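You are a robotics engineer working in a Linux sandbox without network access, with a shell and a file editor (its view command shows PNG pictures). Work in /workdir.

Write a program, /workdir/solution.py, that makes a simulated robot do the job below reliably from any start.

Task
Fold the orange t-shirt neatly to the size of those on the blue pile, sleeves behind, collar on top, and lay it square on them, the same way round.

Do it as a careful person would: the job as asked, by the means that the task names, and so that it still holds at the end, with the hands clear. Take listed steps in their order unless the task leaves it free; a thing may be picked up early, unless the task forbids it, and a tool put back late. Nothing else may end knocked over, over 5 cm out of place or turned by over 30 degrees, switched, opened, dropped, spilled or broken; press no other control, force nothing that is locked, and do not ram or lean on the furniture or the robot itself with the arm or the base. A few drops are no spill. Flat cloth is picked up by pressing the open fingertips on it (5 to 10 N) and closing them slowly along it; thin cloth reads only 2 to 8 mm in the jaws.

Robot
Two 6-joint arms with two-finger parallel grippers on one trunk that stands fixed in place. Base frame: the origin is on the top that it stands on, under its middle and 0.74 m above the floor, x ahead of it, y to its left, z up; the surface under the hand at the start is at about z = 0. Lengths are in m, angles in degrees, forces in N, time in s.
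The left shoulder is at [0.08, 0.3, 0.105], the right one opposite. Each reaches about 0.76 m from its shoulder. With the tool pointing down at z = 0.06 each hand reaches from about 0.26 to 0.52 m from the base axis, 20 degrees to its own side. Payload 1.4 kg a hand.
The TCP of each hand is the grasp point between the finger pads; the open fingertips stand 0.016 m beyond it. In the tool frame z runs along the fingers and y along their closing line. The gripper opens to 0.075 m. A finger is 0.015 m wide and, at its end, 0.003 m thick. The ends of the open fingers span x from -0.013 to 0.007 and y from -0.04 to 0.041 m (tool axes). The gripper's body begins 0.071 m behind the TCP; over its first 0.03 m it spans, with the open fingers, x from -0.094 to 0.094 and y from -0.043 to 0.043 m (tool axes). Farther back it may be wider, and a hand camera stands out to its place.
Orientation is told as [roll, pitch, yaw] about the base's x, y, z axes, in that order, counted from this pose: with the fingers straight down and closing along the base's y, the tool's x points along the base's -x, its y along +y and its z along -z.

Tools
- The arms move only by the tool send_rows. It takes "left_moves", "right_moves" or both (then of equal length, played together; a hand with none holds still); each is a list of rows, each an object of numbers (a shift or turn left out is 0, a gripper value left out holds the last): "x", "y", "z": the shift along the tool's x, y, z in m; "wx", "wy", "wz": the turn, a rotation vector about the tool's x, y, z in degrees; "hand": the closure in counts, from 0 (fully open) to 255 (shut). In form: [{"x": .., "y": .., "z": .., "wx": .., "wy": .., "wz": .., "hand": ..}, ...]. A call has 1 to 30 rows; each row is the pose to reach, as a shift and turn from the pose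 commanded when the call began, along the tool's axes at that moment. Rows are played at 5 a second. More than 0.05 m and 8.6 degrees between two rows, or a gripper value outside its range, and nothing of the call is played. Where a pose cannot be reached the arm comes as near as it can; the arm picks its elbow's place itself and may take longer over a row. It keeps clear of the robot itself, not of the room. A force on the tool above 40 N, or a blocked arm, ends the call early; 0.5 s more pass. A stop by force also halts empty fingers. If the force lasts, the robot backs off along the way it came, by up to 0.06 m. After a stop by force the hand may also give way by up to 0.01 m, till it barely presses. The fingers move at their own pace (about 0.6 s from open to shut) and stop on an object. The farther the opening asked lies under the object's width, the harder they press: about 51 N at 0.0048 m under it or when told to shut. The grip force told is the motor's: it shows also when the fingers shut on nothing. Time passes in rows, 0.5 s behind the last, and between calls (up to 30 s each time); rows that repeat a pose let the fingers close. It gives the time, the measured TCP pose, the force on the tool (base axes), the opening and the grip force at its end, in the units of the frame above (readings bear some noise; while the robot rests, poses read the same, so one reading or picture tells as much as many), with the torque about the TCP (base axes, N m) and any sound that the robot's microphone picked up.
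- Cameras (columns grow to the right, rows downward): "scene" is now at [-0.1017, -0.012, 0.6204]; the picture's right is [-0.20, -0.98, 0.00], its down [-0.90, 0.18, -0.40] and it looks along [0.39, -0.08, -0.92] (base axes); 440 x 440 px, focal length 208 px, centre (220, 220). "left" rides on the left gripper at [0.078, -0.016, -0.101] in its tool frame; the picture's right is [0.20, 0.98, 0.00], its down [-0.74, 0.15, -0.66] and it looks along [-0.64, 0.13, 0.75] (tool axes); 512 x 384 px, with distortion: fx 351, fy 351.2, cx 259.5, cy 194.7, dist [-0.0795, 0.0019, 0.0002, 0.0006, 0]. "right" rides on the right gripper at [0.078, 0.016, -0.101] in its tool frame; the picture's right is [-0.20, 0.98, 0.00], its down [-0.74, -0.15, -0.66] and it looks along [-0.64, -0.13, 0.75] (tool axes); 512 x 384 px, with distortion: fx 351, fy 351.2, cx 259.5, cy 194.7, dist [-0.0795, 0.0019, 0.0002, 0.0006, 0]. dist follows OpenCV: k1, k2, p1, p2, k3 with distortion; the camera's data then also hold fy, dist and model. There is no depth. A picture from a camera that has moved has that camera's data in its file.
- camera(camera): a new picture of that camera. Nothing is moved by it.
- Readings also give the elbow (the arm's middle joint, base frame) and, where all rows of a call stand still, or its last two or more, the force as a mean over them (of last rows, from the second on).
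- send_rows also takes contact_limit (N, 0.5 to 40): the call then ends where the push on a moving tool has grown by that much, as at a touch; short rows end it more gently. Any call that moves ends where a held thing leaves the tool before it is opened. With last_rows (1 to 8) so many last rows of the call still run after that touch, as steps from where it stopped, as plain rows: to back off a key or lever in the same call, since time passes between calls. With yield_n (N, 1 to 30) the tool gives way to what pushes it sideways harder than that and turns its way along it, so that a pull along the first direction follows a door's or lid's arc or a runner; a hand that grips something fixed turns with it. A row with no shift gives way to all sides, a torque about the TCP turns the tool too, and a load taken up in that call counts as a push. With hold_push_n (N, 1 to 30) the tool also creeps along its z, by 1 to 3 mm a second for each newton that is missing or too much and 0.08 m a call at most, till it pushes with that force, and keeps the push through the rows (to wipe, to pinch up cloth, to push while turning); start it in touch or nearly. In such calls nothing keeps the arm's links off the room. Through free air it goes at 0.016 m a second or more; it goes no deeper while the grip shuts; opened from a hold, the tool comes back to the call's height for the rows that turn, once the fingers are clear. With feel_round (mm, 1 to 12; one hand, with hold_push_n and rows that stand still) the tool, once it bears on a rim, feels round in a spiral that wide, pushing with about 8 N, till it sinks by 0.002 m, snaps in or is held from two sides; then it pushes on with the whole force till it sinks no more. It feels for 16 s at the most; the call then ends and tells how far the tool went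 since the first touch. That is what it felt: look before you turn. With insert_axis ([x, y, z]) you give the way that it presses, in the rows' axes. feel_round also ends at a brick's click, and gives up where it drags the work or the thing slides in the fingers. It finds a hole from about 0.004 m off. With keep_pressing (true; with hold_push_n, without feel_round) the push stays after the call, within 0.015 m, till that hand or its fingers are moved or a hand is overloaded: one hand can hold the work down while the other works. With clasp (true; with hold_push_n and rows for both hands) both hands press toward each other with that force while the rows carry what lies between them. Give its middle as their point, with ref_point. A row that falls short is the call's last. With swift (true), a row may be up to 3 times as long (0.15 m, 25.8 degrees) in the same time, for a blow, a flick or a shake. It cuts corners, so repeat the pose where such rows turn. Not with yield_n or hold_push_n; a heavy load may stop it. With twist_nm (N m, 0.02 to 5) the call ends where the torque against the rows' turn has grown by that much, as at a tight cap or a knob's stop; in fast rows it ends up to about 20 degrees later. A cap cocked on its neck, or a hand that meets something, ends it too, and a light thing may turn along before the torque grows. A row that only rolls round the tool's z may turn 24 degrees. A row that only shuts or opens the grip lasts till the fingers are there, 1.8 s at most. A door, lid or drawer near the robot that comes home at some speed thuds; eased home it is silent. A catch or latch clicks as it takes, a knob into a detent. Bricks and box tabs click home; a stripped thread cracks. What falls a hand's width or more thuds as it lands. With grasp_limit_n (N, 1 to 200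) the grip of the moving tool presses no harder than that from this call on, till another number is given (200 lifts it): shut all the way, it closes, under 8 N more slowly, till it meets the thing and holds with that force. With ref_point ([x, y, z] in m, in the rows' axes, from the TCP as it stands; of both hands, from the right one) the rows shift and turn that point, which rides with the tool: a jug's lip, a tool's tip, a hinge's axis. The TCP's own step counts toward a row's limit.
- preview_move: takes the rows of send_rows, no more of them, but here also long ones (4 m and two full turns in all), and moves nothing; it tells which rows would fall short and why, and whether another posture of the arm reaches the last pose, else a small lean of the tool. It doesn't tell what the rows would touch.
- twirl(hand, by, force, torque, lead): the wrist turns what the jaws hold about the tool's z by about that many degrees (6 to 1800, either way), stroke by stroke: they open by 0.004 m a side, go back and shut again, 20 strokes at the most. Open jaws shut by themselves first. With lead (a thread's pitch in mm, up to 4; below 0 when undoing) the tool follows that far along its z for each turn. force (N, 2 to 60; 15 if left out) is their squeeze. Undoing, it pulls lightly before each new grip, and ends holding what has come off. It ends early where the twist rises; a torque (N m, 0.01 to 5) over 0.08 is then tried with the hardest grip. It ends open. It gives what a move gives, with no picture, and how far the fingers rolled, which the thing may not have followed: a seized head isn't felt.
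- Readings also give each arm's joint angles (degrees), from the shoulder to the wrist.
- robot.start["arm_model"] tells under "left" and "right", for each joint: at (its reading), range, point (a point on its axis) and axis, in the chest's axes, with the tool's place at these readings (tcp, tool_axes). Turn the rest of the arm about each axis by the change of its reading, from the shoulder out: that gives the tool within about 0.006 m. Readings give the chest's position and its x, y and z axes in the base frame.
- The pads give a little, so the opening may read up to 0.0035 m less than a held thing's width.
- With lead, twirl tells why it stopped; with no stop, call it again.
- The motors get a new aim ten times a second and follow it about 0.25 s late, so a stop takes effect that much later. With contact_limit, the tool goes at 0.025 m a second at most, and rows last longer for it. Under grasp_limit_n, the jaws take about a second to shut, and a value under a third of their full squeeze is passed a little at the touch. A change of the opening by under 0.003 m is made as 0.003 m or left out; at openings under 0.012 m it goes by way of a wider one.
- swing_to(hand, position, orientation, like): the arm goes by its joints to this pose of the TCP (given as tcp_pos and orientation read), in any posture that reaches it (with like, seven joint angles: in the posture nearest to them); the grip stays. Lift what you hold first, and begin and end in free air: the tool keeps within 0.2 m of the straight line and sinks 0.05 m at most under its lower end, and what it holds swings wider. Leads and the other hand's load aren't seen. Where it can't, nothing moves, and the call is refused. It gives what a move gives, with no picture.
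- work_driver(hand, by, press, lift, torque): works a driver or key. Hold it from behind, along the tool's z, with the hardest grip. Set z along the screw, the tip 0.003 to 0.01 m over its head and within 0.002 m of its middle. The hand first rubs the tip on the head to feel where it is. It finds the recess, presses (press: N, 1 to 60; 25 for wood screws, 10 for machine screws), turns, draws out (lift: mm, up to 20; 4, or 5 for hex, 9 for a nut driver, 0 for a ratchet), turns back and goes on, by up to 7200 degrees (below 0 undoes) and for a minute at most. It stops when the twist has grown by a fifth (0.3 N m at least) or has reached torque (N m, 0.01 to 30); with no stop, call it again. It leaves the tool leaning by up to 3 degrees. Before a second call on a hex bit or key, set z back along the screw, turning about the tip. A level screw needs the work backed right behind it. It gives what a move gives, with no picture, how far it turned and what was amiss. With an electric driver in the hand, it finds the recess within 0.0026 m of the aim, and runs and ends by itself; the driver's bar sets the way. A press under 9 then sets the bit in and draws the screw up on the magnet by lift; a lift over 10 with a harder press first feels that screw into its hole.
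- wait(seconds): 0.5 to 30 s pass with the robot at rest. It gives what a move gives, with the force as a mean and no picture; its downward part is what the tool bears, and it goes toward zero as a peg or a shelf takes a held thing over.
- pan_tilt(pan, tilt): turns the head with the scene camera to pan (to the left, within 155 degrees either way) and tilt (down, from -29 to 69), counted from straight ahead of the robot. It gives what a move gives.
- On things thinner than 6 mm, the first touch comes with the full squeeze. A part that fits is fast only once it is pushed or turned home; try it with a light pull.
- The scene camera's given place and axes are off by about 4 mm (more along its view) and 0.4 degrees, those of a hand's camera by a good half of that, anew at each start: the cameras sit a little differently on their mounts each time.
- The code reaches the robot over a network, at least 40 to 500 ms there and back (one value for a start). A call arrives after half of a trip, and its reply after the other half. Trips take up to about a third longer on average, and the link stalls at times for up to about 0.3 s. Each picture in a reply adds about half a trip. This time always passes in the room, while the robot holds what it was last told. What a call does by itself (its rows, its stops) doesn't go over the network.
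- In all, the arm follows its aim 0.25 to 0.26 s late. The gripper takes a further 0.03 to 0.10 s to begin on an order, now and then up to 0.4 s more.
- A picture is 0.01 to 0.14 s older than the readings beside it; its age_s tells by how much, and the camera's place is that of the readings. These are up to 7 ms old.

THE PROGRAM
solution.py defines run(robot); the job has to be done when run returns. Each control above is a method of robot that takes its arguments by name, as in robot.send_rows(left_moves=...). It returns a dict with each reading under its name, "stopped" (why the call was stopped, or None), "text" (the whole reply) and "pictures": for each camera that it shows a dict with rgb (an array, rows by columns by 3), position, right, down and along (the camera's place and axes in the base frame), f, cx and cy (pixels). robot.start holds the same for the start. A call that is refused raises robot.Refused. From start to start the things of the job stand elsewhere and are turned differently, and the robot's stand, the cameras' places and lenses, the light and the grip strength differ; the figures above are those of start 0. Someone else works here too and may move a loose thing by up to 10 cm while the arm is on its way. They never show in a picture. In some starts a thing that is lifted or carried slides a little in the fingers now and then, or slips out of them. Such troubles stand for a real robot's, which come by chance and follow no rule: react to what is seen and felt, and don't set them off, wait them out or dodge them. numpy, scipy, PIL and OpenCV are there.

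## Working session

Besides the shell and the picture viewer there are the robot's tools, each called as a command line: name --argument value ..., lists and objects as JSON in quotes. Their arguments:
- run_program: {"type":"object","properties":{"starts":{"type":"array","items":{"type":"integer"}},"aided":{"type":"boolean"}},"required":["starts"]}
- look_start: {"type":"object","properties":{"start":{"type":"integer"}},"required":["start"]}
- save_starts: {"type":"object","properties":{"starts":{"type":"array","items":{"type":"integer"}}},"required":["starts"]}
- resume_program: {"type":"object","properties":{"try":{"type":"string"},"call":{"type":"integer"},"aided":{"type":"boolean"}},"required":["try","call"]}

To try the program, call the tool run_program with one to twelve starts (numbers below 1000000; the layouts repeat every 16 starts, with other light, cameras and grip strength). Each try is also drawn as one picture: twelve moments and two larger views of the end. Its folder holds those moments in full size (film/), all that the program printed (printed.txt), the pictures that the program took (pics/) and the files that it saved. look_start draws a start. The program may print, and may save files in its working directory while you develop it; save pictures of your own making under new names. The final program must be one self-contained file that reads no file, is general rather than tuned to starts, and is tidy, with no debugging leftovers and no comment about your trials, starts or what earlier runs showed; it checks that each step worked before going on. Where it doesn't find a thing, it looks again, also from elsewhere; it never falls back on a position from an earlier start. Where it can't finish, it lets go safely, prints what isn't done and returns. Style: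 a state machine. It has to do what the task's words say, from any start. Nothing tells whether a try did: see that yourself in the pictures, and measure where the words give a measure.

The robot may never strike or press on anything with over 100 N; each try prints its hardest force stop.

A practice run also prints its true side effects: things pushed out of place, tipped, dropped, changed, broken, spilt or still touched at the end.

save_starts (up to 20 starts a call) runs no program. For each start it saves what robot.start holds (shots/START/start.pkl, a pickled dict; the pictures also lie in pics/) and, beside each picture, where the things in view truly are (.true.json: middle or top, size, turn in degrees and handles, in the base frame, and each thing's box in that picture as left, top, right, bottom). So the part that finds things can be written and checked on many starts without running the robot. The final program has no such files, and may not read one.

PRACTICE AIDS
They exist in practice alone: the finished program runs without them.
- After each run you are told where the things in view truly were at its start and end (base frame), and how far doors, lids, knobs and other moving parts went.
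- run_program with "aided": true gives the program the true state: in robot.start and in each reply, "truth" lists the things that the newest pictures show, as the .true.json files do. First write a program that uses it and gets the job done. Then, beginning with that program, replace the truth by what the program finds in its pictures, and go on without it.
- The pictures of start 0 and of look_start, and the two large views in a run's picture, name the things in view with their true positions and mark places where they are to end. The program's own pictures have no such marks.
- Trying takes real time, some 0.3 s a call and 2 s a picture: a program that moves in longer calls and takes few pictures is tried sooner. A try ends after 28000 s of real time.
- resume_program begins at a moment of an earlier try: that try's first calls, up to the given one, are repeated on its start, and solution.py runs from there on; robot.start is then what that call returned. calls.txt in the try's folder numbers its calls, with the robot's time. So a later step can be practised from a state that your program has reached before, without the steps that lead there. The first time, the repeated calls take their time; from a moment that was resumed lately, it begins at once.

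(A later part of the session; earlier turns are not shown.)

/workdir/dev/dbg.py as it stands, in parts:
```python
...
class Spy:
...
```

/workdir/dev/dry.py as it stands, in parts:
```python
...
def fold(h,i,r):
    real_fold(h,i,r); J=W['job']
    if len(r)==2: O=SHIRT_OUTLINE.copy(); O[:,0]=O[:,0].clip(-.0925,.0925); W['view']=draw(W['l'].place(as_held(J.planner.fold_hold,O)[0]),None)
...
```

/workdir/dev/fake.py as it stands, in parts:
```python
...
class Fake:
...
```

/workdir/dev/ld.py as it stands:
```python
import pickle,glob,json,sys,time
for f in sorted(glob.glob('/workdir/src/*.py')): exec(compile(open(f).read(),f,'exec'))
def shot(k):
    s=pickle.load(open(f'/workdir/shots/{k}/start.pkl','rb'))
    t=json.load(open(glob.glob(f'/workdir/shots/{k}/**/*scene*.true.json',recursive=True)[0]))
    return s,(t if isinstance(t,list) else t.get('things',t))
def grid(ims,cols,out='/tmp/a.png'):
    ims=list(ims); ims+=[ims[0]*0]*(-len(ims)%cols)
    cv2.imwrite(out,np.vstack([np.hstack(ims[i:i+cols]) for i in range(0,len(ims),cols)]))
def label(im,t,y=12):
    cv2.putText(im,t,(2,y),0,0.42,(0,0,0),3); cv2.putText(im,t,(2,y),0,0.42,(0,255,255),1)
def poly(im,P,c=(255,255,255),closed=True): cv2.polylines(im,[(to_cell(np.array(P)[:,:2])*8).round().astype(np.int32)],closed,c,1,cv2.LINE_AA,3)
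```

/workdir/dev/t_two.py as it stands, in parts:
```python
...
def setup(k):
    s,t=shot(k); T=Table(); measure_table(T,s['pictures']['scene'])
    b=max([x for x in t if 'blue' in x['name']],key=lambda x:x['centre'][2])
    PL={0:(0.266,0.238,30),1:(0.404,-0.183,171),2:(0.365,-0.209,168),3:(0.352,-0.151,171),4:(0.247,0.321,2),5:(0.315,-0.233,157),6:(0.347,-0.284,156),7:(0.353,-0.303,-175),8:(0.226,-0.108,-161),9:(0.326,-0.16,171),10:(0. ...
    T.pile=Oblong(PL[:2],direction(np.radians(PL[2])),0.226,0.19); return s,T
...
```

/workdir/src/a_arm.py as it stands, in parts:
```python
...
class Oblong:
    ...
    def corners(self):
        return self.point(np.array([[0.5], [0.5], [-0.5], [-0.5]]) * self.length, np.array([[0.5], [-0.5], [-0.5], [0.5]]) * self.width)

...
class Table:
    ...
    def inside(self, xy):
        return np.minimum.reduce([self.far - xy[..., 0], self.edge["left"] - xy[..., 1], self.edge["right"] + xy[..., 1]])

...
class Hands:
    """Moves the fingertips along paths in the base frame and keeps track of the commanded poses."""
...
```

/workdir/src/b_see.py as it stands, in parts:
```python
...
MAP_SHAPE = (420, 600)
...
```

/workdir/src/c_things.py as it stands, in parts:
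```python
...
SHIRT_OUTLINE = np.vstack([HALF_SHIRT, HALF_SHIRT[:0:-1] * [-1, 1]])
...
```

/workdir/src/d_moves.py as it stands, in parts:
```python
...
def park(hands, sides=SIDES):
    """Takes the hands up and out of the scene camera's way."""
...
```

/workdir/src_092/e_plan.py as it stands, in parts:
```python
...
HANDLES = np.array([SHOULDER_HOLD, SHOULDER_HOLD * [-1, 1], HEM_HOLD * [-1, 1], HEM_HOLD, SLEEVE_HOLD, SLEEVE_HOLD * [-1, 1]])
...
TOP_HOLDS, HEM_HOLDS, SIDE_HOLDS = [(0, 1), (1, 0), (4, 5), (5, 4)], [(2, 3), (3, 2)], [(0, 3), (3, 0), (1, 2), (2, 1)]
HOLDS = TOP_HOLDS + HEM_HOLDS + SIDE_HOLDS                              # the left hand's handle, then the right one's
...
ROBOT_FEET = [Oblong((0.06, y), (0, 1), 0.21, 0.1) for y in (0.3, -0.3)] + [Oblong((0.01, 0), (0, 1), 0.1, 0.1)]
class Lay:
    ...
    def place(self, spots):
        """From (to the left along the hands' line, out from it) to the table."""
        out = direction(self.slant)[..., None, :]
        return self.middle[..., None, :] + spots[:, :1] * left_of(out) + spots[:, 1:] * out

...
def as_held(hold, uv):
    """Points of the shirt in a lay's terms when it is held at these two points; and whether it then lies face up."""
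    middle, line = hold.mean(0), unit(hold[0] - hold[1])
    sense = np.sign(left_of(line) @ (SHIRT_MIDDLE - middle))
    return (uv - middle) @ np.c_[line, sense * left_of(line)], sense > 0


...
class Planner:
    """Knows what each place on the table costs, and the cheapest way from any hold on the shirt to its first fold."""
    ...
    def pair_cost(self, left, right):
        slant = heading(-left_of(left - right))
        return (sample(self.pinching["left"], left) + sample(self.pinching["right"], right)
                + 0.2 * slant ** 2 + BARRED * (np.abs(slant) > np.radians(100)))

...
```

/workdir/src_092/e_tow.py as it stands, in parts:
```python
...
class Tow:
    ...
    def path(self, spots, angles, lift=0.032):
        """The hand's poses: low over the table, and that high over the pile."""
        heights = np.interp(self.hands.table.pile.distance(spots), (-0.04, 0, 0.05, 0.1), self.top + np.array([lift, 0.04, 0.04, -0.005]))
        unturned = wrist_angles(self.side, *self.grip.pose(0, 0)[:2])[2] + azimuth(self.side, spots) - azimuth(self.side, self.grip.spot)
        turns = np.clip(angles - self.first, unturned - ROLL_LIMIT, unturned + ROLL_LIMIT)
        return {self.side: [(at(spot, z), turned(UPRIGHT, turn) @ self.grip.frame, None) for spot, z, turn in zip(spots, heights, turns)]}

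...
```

View /tmp/b.png

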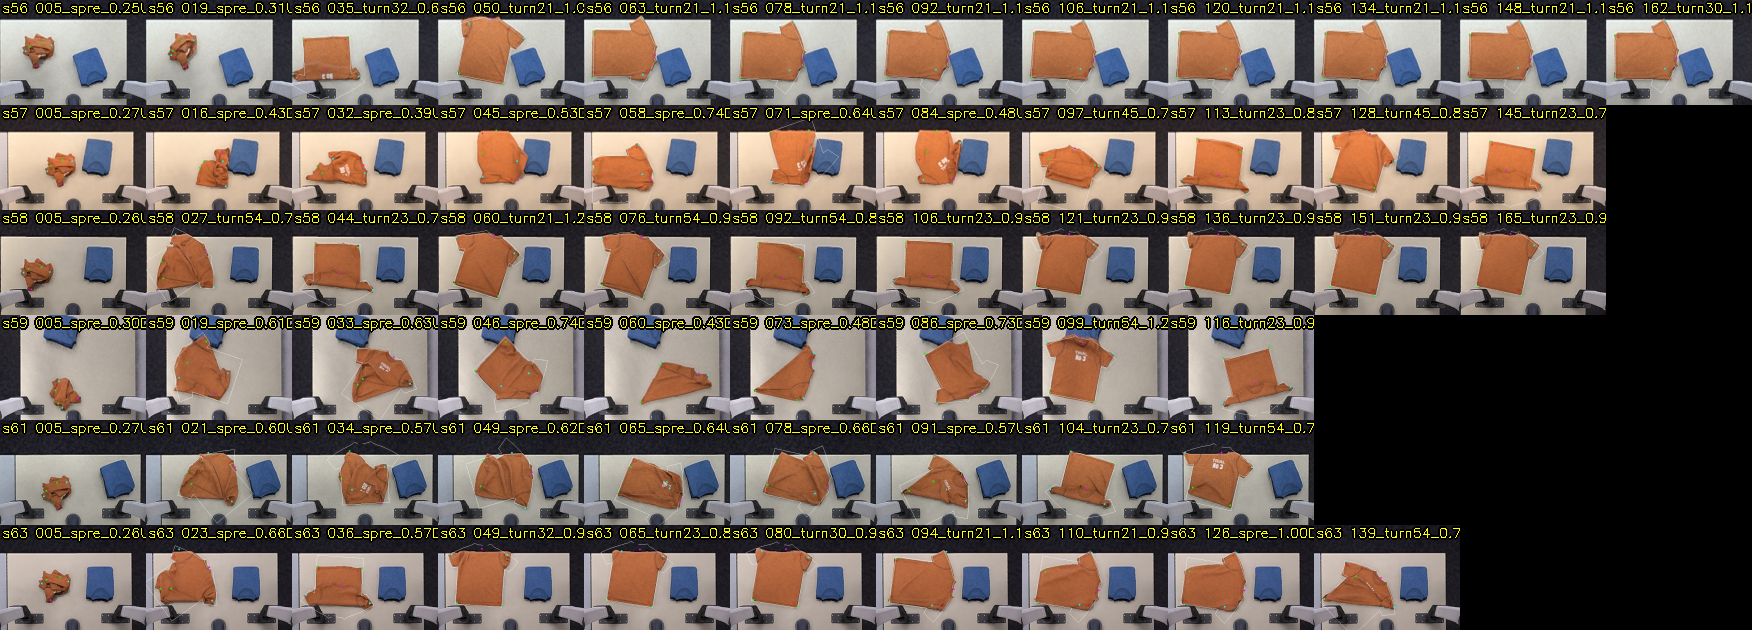

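View /tmp/a.png

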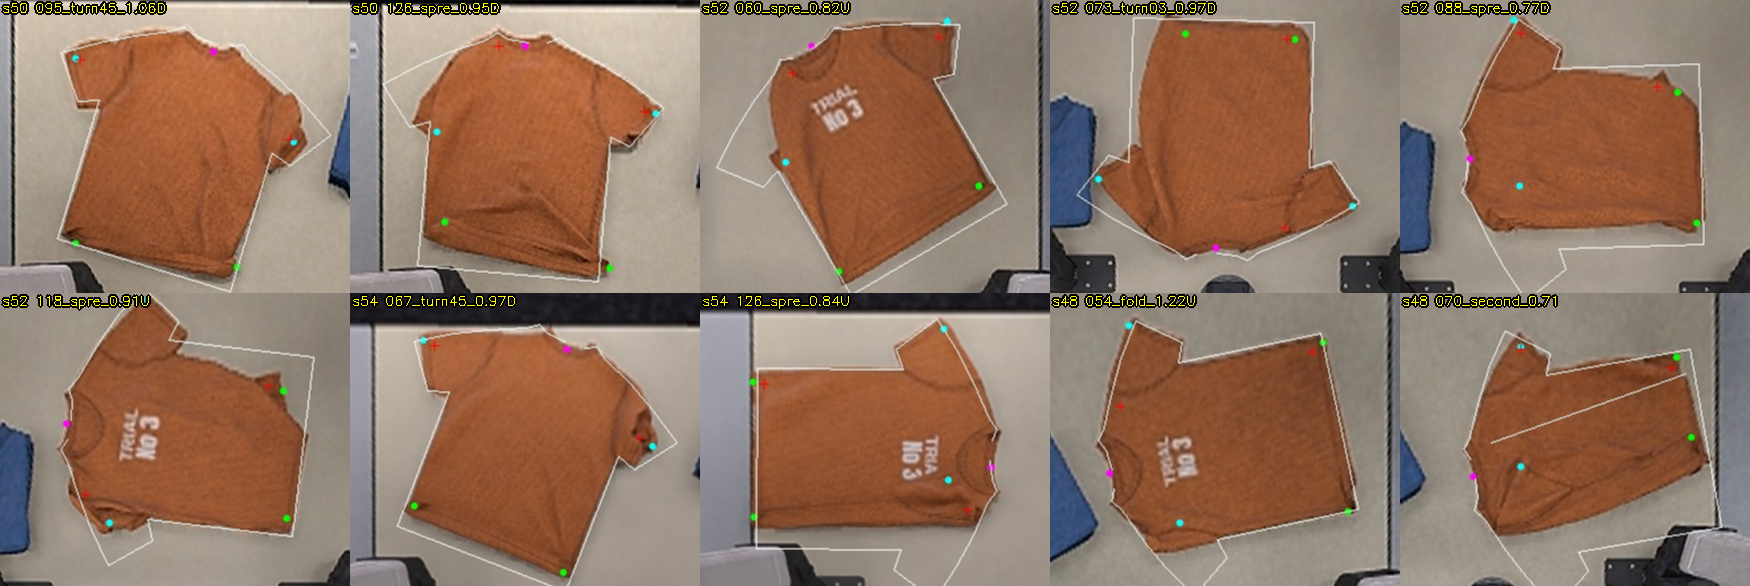

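```bash
cd /workdir; cat > dev/t_route.py <<'E'
# planned routes from a hem hold, face up and face down, in all layouts
import sys,os; sys.path.insert(0,'/workdir/dev')
from fake import Fake
exec(open('/workdir/dev/t_two.py').read().split('A=np.radians')[0]); exec(open('/workdir/dev/dbg.py').read())
def planner(k):
    s,T=setup(k); d=f'/tmp/fk_start{k}_c'; os.makedirs(d,exist_ok=True); os.chdir(d)
    r=Spy(Fake(k)); H=Hands(r,T); park(H); f=f'/tmp/planner{k}.pkl'
    if os.path.exists(f) and not os.environ.get('NEW'): P=pickle.load(open(f,'rb')); P.hands=H
    else: P=Planner(H); P.hands=None; pickle.dump(P,open(f,'wb')); P.hands=H
    return P,T
def one(k):
    P,T=planner(k); ims=[]; out='%2d far %.2f L %.2f '%(k,T.far,T.edge['left'])
    for hold in HEM_HOLDS:
        im=np.full(MAP_SHAPE+(3,),60,np.uint8); poly(im,[[0,T.edge['left']],[T.far,T.edge['left']],[T.far,-T.edge['right']],[0,-T.edge['right']]],(120,120,120))
        for o in ROBOT_FEET: poly(im,o.corners(),(200,200,200))
        poly(im,T.pile.corners(),(255,100,0)); out+=' | %.1f:'%P.to_go[hold]
        for col in ((0,140,255),(0,255,0),(255,0,255),(255,255,255)):
            pts=HANDLES[list(hold)]; lay=P.best_lay[hold]; pl=lambda uv:lay.place(as_held(pts,uv)[0]); poly(im,pl(SHIRT_OUTLINE),col); Hs=pl(HANDLES)
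            ready=as_held(pts,pts)[1] and (P.first_side<0) not in hold; c={h:P.pair_cost(Hs[h[0]],Hs[h[1]]) for h in HOLDS}; nxt=min(c,key=lambda h:c[h]+P.to_go[h])
            if ready and 2*P.pair_cost(*pl(P.fold_hold))<c[nxt]+P.to_go[nxt]: out+=' fold(%.1f)'%P.pair_cost(*pl(P.fold_hold)); poly(im,pl(P.fold_hold),col,False); break
            out+=' %d%d(%.1f,in %.3f)'%(*nxt,c[nxt],T.inside(Hs[list(nxt)]).min()); poly(im,Hs[list(nxt)],col,False); hold=nxt
        im=cv2.resize(im[40:410,60:540],None,fx=0.45,fy=0.45,interpolation=cv2.INTER_AREA); label(im,str(k)); ims.append(im)
    print(out,flush=True); return np.hstack(ims)
if __name__=='__main__':
    import multiprocessing as mp
    with mp.Pool(2) as p: grid(p.map(one,[int(a) for a in sys.argv[1:]] or range(16),1),4)
E
python3 dev/t_route.py | sort -n
```

```text
 0 far 0.70 L 0.44  | 2.4: 12(0.3,in 0.227) fold(0.0) | 3.4: 03(0.3,in 0.227) 12(0.0,in 0.104) fold(0.0)
 1 far 0.57 L 0.50  | 3.6: 30(1.2,in 0.079) fold(0.0) | 4.6: 21(1.2,in 0.079) 30(0.0,in 0.095) fold(0.0)
 2 far 0.63 L 0.45  | 3.0: 30(0.5,in 0.161) fold(0.0) | 4.0: 21(0.6,in 0.161) 30(0.0,in 0.121) fold(0.0)
 3 far 0.57 L 0.49  | 4.0: 30(1.3,in 0.081) fold(0.0) | 5.0: 21(1.3,in 0.081) 30(0.0,in 0.097) fold(0.0)
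 4 far 0.70 L 0.44  | 2.4: 12(0.3,in 0.242) fold(0.0) | 3.4: 03(0.2,in 0.276) 12(0.0,in 0.198) fold(0.0)
 5 far 0.56 L 0.41  | 2.6: 30(0.5,in 0.093) fold(0.0) | 3.6: 21(0.5,in 0.093) 30(0.0,in 0.072) fold(0.0)
 6 far 0.57 L 0.39  | 2.5: 30(0.3,in 0.111) fold(0.0) | 3.5: 21(0.3,in 0.111) 30(0.0,in 0.078) fold(0.0)
 7 far 0.57 L 0.41  | 2.5: 30(0.3,in 0.115) fold(0.0) | 3.5: 21(0.3,in 0.115) 30(0.0,in 0.099) fold(0.0)
 8 far 0.57 L 0.49  | 3.9: 30(0.7,in 0.097) fold(0.1) | 5.5: 21(0.8,in 0.082) 30(0.3,in 0.046) fold(0.1)
 9 far 0.52 L 0.46  | 4.3: 30(0.7,in 0.066) fold(0.0) | 5.3: 21(0.7,in 0.066) 30(0.0,in 0.060) fold(0.0)
10 far 0.50 L 0.46  | 4.4: 30(0.7,in 0.048) fold(0.0) | 5.4: 21(0.7,in 0.048) 30(0.0,in 0.042) fold(0.0)
11 far 0.70 L 0.36  | 4.2: 12(0.7,in 0.271) fold(0.0) | 5.3: 03(0.7,in 0.256) 12(0.0,in 0.185) fold(0.0)
12 far 0.70 L 0.45  | 2.4: 12(0.3,in 0.242) fold(0.0) | 3.4: 03(0.3,in 0.242) 12(0.0,in 0.187) fold(0.0)
13 far 0.46 L 0.39  | 6.0: 30(0.5,in 0.045) fold(0.6) | 7.5: 30(2.7,in 0.010) fold(0.6)
14 far 0.70 L 0.44  | 2.5: 12(0.4,in 0.226) fold(0.0) | 3.5: 03(0.4,in 0.226) 12(0.0,in 0.144) fold(0.0)
15 far 0.53 L 0.46  | 3.6: 30(1.1,in 0.041) fold(0.0) | 4.7: 21(1.1,in 0.041) 30(0.0,in 0.057) fold(0.0)
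```

View /tmp/a.png

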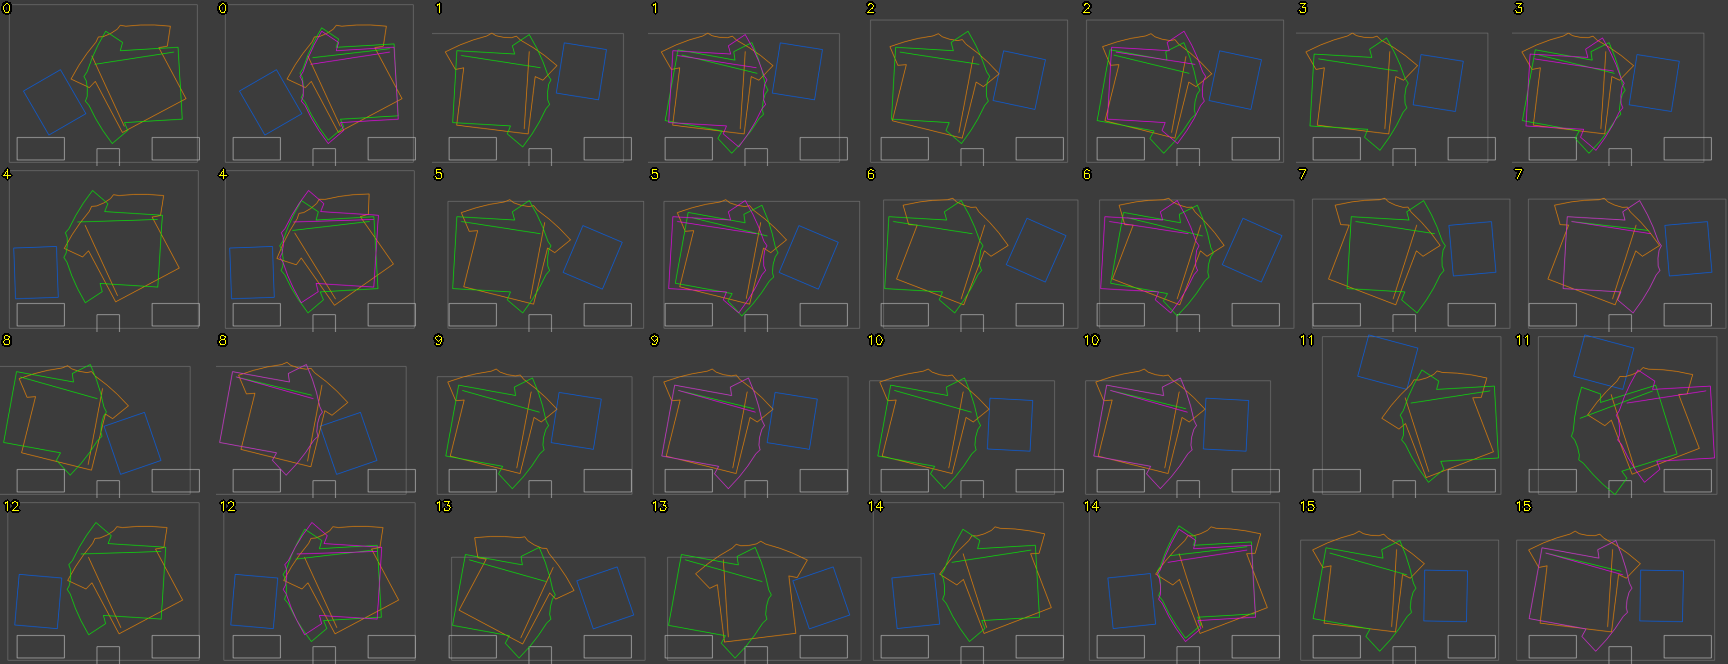

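```bash
cd /workdir; wc -l src/*; cat dev/mk.sh; cat src/f_job.py
```

```text
  367 src/a_arm.py
  125 src/b_see.py
  207 src/c_things.py
  264 src/d_moves.py
  217 src/e_plan.py
  148 src/e_tocarry.py
  367 src/f_job.py
 1695 total
#!/bin/bash
cd /workdir; cat src/*.py dev/dbg.py "$@" > solution.py; python3 -c "import ast;ast.parse(open('solution.py').read())"; date


# ---------------------------------------------------------------- the job

HEAD_POSES = ((0, 55), (30, 55), (-30, 55), (0, 38))
CORNER_BITE = 0.028
HEAP_AREA = 0.042
FLAT_SCORE, TURNED_SCORE = 0.97, 0.86       # of a flat shirt; turned over, it has its near sleeve folded in
STRIP_SIZE = (0.39, 0.46), (0.165, 0.212)   # lengths and widths that are good enough
PACKET_SIZE = (0.205, 0.252), (0.165, 0.213)
EDGE_MISS = (0.021, 0.024)                  # from the pile's edges: near enough at once, and after another carry
MOST_LAYS, MOST_SLIDES, MOST_CARRIES, MOST_ADJUSTMENTS, MOST_TROUBLES = 32, 3, 3, 3, 16


class Take:
    """A way to take the shirt up: the state that does it, the grips, and where the shirt is then laid."""

    def __init__(self, state, grips, lay, patch, hold=None, trusts=None):
        self.state, self.grips, self.lay, self.patch, self.hold, self.trusts = state, grips, lay, patch, hold, trusts
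        self.spots = [grip.spot for grip in grips.values()]

    def feasible(self, hands):
        line = self.spots[0] - self.spots[-1]
        turn = self.lay.slant - heading(-left_of(line)) if line.any() else 0.0
        try:
            choose_frames(hands, self.grips, self.lay.ends(np.linalg.norm(line)), turn)
        except Trouble:
            return False
        return True

    def repeats(self, missed):
        return any(len(old) == len(self.spots) and np.abs(np.subtract(old, self.spots)).max() < 0.02 for old in missed)


def kind_of(hold):
    return "top" if hold in TOP_HOLDS else "hem" if hold in HEM_HOLDS else hold


class Job:
    """The state machine: each state is a method that does one step and returns the next state."""

    def __init__(self, robot):
        self.robot, self.table = robot, Table()
        self.hands = Hands(robot, self.table)
        self.head = self.planner = self.picture = self.shirt = self.take = self.packet = self.way = None
        self.floor = 0.0                    # the height of what the shirt lies on
        self.down = None                    # the way from collar to hem, where the last step tells it
        self.flat_score = FLAT_SCORE
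        self.missed = []                    # spots at which the cloth, as it lies now, could not be pinched
        self.ends = []                      # where the hands last let go, and how surely each held a corner
        self.holds_used, self.troubled = [], []
        self.lays = self.doubts = self.slides = self.carries = 0
        self.resume = self.assess

    # ---- looking

    def look(self):
        """A top view of the shirt with the hands out of the way; the head turns till shirt and pile are both seen."""
        park(self.hands)
        for head in HEAD_POSES:
            if head != self.head:
                self.robot.pan_tilt(pan=head[0], tilt=head[1])
                self.head = head
            self.take_picture()
            cloth = MAP_XY[orange_patch(top_view(self.picture, self.table.pile_top))]
            if self.table.pile is not None and len(cloth) * CELL ** 2 > 0.005:
                if self.planner is None or np.linalg.norm(self.table.pile.centre - self.planner.pile.centre) > 0.02:
                    self.planner, pile = Planner(self.hands), self.table.pile
                    self.robot.note("pile", pile.centre.round(3), np.degrees(heading(pile.axis)).round(), pile.length, pile.width, self.table.far, self.table.edge, self.table.room)  # DBG
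                self.floor = self.table.floor(cloth.mean(0))
                return top_view(self.picture, self.floor + CLOTH_TOP)
        raise Trouble("the shirt or the pile is not to be seen")

    def take_picture(self):
        self.picture, table = self.hands.picture("scene"), self.table
        if table.pile is None:
            measure_table(table, self.picture)
            table.pile = find_pile(self.picture, table.pile_top)
        else:
            table.pile = track_pile(self.picture, table.pile, table.pile_top)

    def goal(self):
        """The packet's place on the pile; its axis points away from the collar."""
        return self.packet.moved(self.table.pile.centre, -self.table.pile.axis)

    # ---- getting the shirt flat

    def assess(self):
        """Chooses the best thing to do with the shirt as it lies, of those that the arms can do."""
        view = self.look()
        self.shirt = Shirt(view, self.down)
        if self.shirt.score < 0.55 and self.down is not None:
            self.shirt, self.down = Shirt(view), None
        shirt = self.shirt  # DBG
        self.robot.note("FIT %.2f up %d exp %d" % (shirt.score, shirt.face_up, self.down is not None), [float(round(shirt.shows(uv, 0.05), 2)) for uv in HANDLES], "hem %.2f" % shirt.shows([0, SHIRT_LENGTH], 0.15, 0.022))  # DBG
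        self.lays, self.slides, self.carries = self.lays + 1, 0, 0
        if self.lays > MOST_LAYS:
            return self.give_up
        flat, handles = self.shirt.score > self.flat_score - 0.02 * self.doubts, self.open_handles()
        self.doubts += not flat and self.shirt.score > 0.8 and self.holds_used[-1:] > [] and self.holds_used[-1] not in TOP_HOLDS
        for self.take in itertools.chain(self.takes_to_fold(handles) if flat else [], self.takes_to_turn(handles, flat),
                                         self.takes_to_spread()):
            if not self.take.repeats(self.missed) and self.take.feasible(self.hands):
                save_top(self.robot, view, "%s%s_%.2f%s" % (self.take.state.__name__[:4], "" if self.take.hold is None else "%d%d" % self.take.hold, shirt.score, "U" if shirt.face_up else "D"), self.take.spots, [shirt.point(SHIRT_OUTLINE)] if shirt.score > 0.55 else [])  # DBG
                return self.take.state
        self.missed = []
        raise Trouble("no hand can get at the shirt")

    def open_handles(self):
        """Grips for those of the shoulders, hem corners and sleeves that lie open."""
        shirt, corners, handles = self.shirt, corners_of(self.shirt.patch), {}
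        hem_open = shirt.shows([0, SHIRT_LENGTH], 0.15, within=0.022) > 0.5
        for k, uv in enumerate(HANDLES):
            if not corners or shirt.score < (0.55 if self.down is not None else 0.6 if k in HEMS else 0.66):
                continue
            spot = shirt.point(uv)
            tip, inward, _ = min(corners, key=lambda corner: np.linalg.norm(corner[0] + CORNER_BITE * corner[1] - spot))
            astray = np.linalg.norm(tip + CORNER_BITE * inward - spot)
            if k in SHOULDERS and shirt.shows(uv, 0.045) > 0.8:
                handles[k] = Grip(spot, shirt.down)
            elif k in SLEEVES and astray < 0.06 or k in HEMS and astray < 0.04 and hem_open:
                handles[k] = Grip(tip + CORNER_BITE * inward, inward)
        return handles

    def takes_to_fold(self, handles):
        shirt, planner = self.shirt, self.planner
        shoulder, hem = FOLD_HOLD[0] * [planner.first_side, 1], HEMS[planner.first_side > 0]
        if shirt.face_up and hem in handles and shirt.shows(shoulder, 0.06) > 0.75:
            grips = planner.by_hand([Grip(shirt.point(shoulder), shirt.across, opening=0.04, slack=15, border=False), handles[hem]])
            if planner.pair_cost(*(grip.spot for grip in grips)) < 3:
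                yield Take(self.fold_first_side, dict(zip(SIDES, grips)), planner.fold_lay, shirt.patch)

    def takes_to_turn(self, handles, flat):
        """Two of the handles, those first that lead to the first fold soonest."""
        costs = {}
        for hold, to_go in self.planner.to_go.items():
            if set(hold) <= set(handles) and (flat or hold not in SIDE_HOLDS):
                costs[hold] = to_go + self.planner.pair_cost(*(handles[k].spot for k in hold))
                costs[hold] += 0.5 * self.holds_used.count(hold) + 3 * (kind_of(hold) in map(kind_of, self.holds_used[-1:]))
        self.robot.note("holds", {k: float(c.round(1)) for k, c in costs.items()})  # DBG
        for hold in sorted(costs, key=costs.get):
            if costs[hold] < BARRED:
                yield Take(self.turn_over, {side: handles[k] for side, k in zip(SIDES, hold)}, self.planner.best_lay[hold],
                           self.shirt.patch, hold=hold)

    def takes_to_spread(self):
        """Two points far apart that are likely corners of the shirt, or else one that a hand can get."""
        heaped = self.shirt.patch.sum() * CELL ** 2 < HEAP_AREA
        patch = orange_patch(top_view(self.picture, self.floor + HEAP_TOP)) if heaped else self.shirt.patch
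        tips, inwards, sharpness = map(np.array, zip(*corners_of(patch)))
        bite, opening, rise = (0.035, 0.065, 0.002) if heaped else (CORNER_BITE, 0.048, 0.0)
        grips = [Grip(spot, inward, opening, floor=self.table.floor(spot) + rise) for spot, inward in zip(tips + bite * inwards, inwards)]
        hung = distance_to_segment(tips, self.ends[0][0], self.ends[-1][0] + 1e-6) if self.ends else np.ones(len(tips))
        trusts, fresh = 0.3 * sharpness + 0.7 * hung / hung.max(), np.ones(len(tips), bool)
        for end, trust in self.ends:
            held = np.linalg.norm(tips - end, axis=1) < 0.06
            trusts[held], fresh[held] = trust * (0.8 + 0.2 * sharpness[held]), False
        merits = {}
        for i, j in itertools.permutations(range(len(grips)), 2):
            span = np.linalg.norm(grips[i].spot - grips[j].spot)
            if span > 0.12 and (fresh[i] or fresh[j]):
                merits[("left", i), ("right", j)] = (trusts[i] + trusts[j] + min(span, 0.45)
                                                     - 0.5 * self.planner.pair_cost(grips[i].spot, grips[j].spot))
        for side, k in itertools.product(SIDES, range(len(grips))):
            merits[(side, k),] = trusts[k] - 2 - 0.3 * sample(self.planner.pinching[side], grips[k].spot)
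        for picks in sorted(merits, key=merits.get, reverse=True):
            yield Take(self.spread, {side: grips[k] for side, k in picks}, self.planner.usual_lay, None if heaped else patch,
                       trusts=[trusts[k] for _, k in picks])

    def pick_up(self):
        self.missed.append(self.take.spots)
        pinch(self.hands, self.take.grips, self.take.patch)
        self.ends, self.missed, self.down, self.flat_score = [], [], None, FLAT_SCORE
        return Held(self.hands, tuple(self.take.grips))

    def spread(self):
        """Hangs the cloth up by two of its corners and lays it out."""
        held = self.pick_up()
        held.hang(self.take.lay, 0.43, 0.04)
        wide, depth = held.span > 0.455, loose_depth(held.span)
        lay, held.span = self.planner.loose_lay(held.span)
        held.lay_down(lay, depth)
        let_go(self.hands, held.sides)
        self.ends = [(lay.ends(held.span)[side], trust * (0.95 if wide else 0.55)) for side, trust in zip(held.sides, self.take.trusts)]
        self.holds_used.append(None)
        return self.assess

    def turn_over(self):
        """Hangs the shirt up by two of its handles and lays it down flat."""
        lay, points = self.take.lay, HANDLES[list(self.take.hold)]
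        held = self.pick_up()
        self.holds_used.append(self.take.hold)
        held.hang(lay, hanging_depth(points), 0.015)
        held.lay_down(lay, hanging_depth(points))
        let_go(self.hands, SIDES)
        self.ends, self.down = [(end, 0.6) for end in lay.ends(held.span).values()], lay.way(points, [0, 1])
        if self.take.hold in SIDE_HOLDS and as_held(points, points)[1] != self.shirt.face_up:
            self.flat_score = TURNED_SCORE
        return self.assess

    # ---- folding

    def fold_first_side(self):
        """Hangs the shirt up by the first fold's line and lays it face down, that side on its back."""
        lay, hold = self.take.lay, self.planner.fold_hold
        held = self.pick_up()
        self.holds_used = []
        held.hang(lay, hanging_depth(hold), 0.008)
        held.lay_down(lay, hanging_depth(hold))
        self.down, hem_hand = lay.way(hold, [0, 1]), other(self.planner.collar_hand)
        fold_over(self.hands, lay.way(hold, [-self.planner.first_side, 0]), {hem_hand: HEM_HOLD[0] - STRIP_WIDTH / 2 - 0.006})
        let_go(self.hands, SIDES)
        return self.fold_second_side

    def fold_second_side(self):
        """Takes the far sleeve and hem corner and turns that side over."""
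        view, planner = self.look(), self.planner
        shirt, mirror = Shirt(view, self.down, face_up=False), [planner.first_side, 1]
        u, v = (shirt.own(outline_of(shirt.patch)) * mirror).T
        on_edge, ends = (u > 0.04) & (v > 0.06) & (v < 0.39), np.array([0.05, 0.41])
        edge = np.polyval(np.polyfit(v[on_edge], u[on_edge], 1), ends) if on_edge.sum() > 50 else 0 * ends
        line = shirt.point(np.c_[edge - edge.mean() / 2 - 0.75 * STRIP_WIDTH, ends] * mirror)
        sleeve, hem = np.argmax(-u - (v > 0.22)), np.argmax(v - u)
        spots = shirt.point(np.array([[u[sleeve] + 0.028, v[sleeve]], [u[hem] + 0.02, v[hem] - 0.014]]) * mirror)
        self.robot.note("FOLD1 fit %.2f" % shirt.score, "edge", edge.round(3), "sleeve %.3f %.3f hem %.3f %.3f" % (u[sleeve], v[sleeve], u[hem], v[hem]))  # DBG
        save_top(self.robot, view, "second_%.2f" % shirt.score, spots, [shirt.point(SHIRT_OUTLINE), line])  # DBG
        if shirt.score < 0.72 or np.abs(edge - STRIP_WIDTH / 2).max() > 0.033 or not -0.18 < u[hem] < -0.13 or v[hem] < 0.39:
            return self.assess
        self.down, inward = shirt.down, planner.first_side * shirt.across
        grips = {side: Grip(spot, inward, opening=0.04, slack=45) for side, spot in zip(SIDES, planner.by_hand(spots))}
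        reach = {side: abs((grip.spot - line[0]) @ left_of(unit(line[1] - line[0]))) for side, grip in grips.items()}
        choose_frames(self.hands, grips, {side: grip.spot + 2 * reach[side] * inward for side, grip in grips.items()})
        pinch(self.hands, grips, shirt.patch)
        fold_over(self.hands, inward, reach)
        let_go(self.hands, SIDES)
        return self.fold_across

    def fold_across(self):
        """Takes the strip's shoulders and carries them back to its hem, which brings the collar on top."""
        view = self.look()
        strip = Folded(self.picture, [0.008], -self.down)
        self.robot.note("STRIP", strip.centre.round(3), np.degrees(heading(strip.axis)).round(), "%.3f x %.3f fill %.2f over %.3f" % (strip.length, strip.width, strip.fill, strip.overhang))  # DBG
        save_top(self.robot, view, "strip", [], [strip.corners()[[0, 1, 2, 3, 0]]])  # DBG
        if not strip.neat(*STRIP_SIZE):
            return self.assess
        self.down = -strip.axis
        grips, advance, goals, frames = choose_crossing(self.hands, self.planner, strip)
        goals = sight_goals(self.hands, trial_paths(goals, frames, self.down), strip.patch)
        pinch(self.hands, grips, strip.patch)
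        self.hands.follow(cross_paths(grips, advance, goals, frames), step=0.035)
        let_go(self.hands, SIDES, gap=0.035)
        return self.smooth

    def smooth(self):
        """Strokes the upper half toward the collar, which may have curled back."""
        view = self.look()
        packet = Folded(self.picture, PACKET_LEVELS, -self.down)
        self.robot.note("CROSSED %.3f x %.3f fill %.2f over %.3f" % (packet.length, packet.width, packet.fill, packet.overhang))  # DBG
        save_top(self.robot, view, "crossed", [], [packet.corners()[[0, 1, 2, 3, 0]]])  # DBG
        if packet.length > PACKET_SIZE[0][0]:
            return self.inspect
        start, end = (packet.point(packet.length / 2 - way, 0) for way in (0.125, 0.255))
        side = min(SIDES, key=lambda side: sample(self.planner.reach[side], np.array([start, end])).sum())
        grip = Grip(start, left_of(packet.axis), opening=0.055, slack=10, border=False)
        choose_frames(self.hands, {side: grip}, {side: end})
        stroke(self.hands, side, grip, end, 0.0, 0.008)
        return self.inspect

    # ---- laying it on the pile

    def inspect(self):
        """Measures the packet where it lies: the job is done, or it has to be moved, or folded anew."""
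        view = self.look()
        self.packet = packet = Folded(self.picture, self.floor + PACKET_LEVELS, -self.down)
        self.down, pile = -packet.axis, self.table.pile
        miss = np.abs(pile.own(packet.corners()) - pile.own(pile.corners()[[2, 3, 0, 1]])).max()
        self.robot.note("PACKET %.3f x %.3f fill %.2f over %.3f" % (packet.length, packet.width, packet.fill, packet.overhang), "print", print_shows(view, orange_patch(view)), "miss %.3f" % miss, "off", self.goal().own(packet.centre).round(3), "turn %.0f" % np.degrees(nearest_turn(heading(packet.axis) - heading(-pile.axis), 0)))  # DBG
        save_top(self.robot, top_view(self.picture, self.floor + 0.014), "packet", [], [packet.corners()[[0, 1, 2, 3, 0]], pile.corners()[[0, 1, 2, 3, 0]]])  # DBG
        if packet.neat(*PACKET_SIZE) and print_shows(view, orange_patch(view)):
            if miss < EDGE_MISS[self.carries > 1]:
                return self.finish
            if self.carries < MOST_CARRIES:
                self.way = choose_carry(self.hands, self.planner, packet, self.goal(), not self.floor and self.slides < MOST_SLIDES)
                return self.carry if isinstance(self.way, Carry) else self.slide
        self.down = None
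        return self.assess

    def slide(self):
        """Slides the packet over the table to where both hands can take it up well."""
        slide, self.slides = self.way, self.slides + 1
        stroke(self.hands, slide.side, slide.grip, slide.place.centre, slide.turn, -0.008)
        self.down = -slide.place.axis
        return self.inspect

    def carry(self):
        """Carries the packet onto the pile, and sets it right there, as the scene camera sees it, before it lets go."""
        carry = self.way
        pinch(self.hands, carry.grips, self.packet.patch, PACKET_LEVELS)
        self.carries, self.down = self.carries + 1, -carry.goal.axis
        carry.bring()
        for _ in range(MOST_ADJUSTMENTS):
            seen = seen_on_pile(self.hands.picture("scene"), carry.goal, self.table.pile_top)
            self.robot.note("SEEN", carry.goal.own(seen.centre).round(3), "%.0f" % np.degrees(nearest_turn(heading(seen.axis) - heading(carry.goal.axis), 0))); true_pose(self.robot)  # DBG
            if np.abs(seen.corners() - carry.goal.corners()).max() < 0.012:
                break
            carry.adjust(seen)
        let_go(self.hands, SIDES, gap=0.035)
        return self.inspect

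    # ---- endings and troubles

    def finish(self):
        print("The shirt is folded and lies square on the pile.")

    def after_trouble(self, state):
        """The state to go to when this one has failed; the later steps are tried again if the cloth still allows it."""
        self.troubled.append((state, self.lays))
        if state == self.give_up:
            return None
        if state != self.recover:
            again = {self.fold_second_side: state, self.fold_across: state, self.smooth: state, self.slide: self.inspect,
                     self.carry: self.inspect, self.inspect: self.inspect}
            self.resume = again.get(state, self.assess) if self.troubled.count(self.troubled[-1]) < 3 else self.assess
        return self.recover if len(self.troubled) < MOST_TROUBLES else self.give_up

    def recover(self):
        self.put_down()
        return self.resume

    def give_up(self):
        print("Not done: the shirt does not lie neatly folded on the pile.")
        self.put_down()
        park(self.hands)

    def put_down(self):
        """Lays down what the hands hold and opens them."""
        hands = self.hands
        holding = tuple(side for side in SIDES if hands.holds(side))
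        height = max((hands.tip(side)[2] for side in holding), default=0)
        try:
            if height > 0.2:
                park(hands, [side for side in SIDES if side not in holding])
                held = Held(hands, holding)
                lay, held.span = self.planner.loose_lay(held.span)
                held.lay_down(lay, np.clip(height - HANG_CLEAR, 0.3, 0.42))
            elif holding:
                spots = {side: hands.tip(side)[:2] for side in holding}
                hands.follow({side: [(at(spot, self.table.floor(spot) + 0.025), None, None)] for side, spot in spots.items()})
        finally:
            hands.follow({side: [(hands.tip(side) + [0, 0, 0.003], None, FULL_OPENING)] * 3 for side in SIDES})


def run(robot):
    robot = Spy(robot)  # DBG
    job = Job(robot)
    state = job.assess
    while state is not None:
        robot.note("STATE", state.__name__)  # DBG
        if robot.clock > TIME_CAP and state == job.assess: print("CAP"); break  # DBG
        try:
            state = state()
        except (Trouble, robot.r.Refused) as trouble:
            robot.note("TROUBLE", trouble)  # DBG
            print(f"{state.__name__}: {trouble}")
            state = job.after_trouble(state)
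        except Exception:  # DBG
            robot.note("EXC", traceback.format_exc()); print("EXC"); break  # DBG
```

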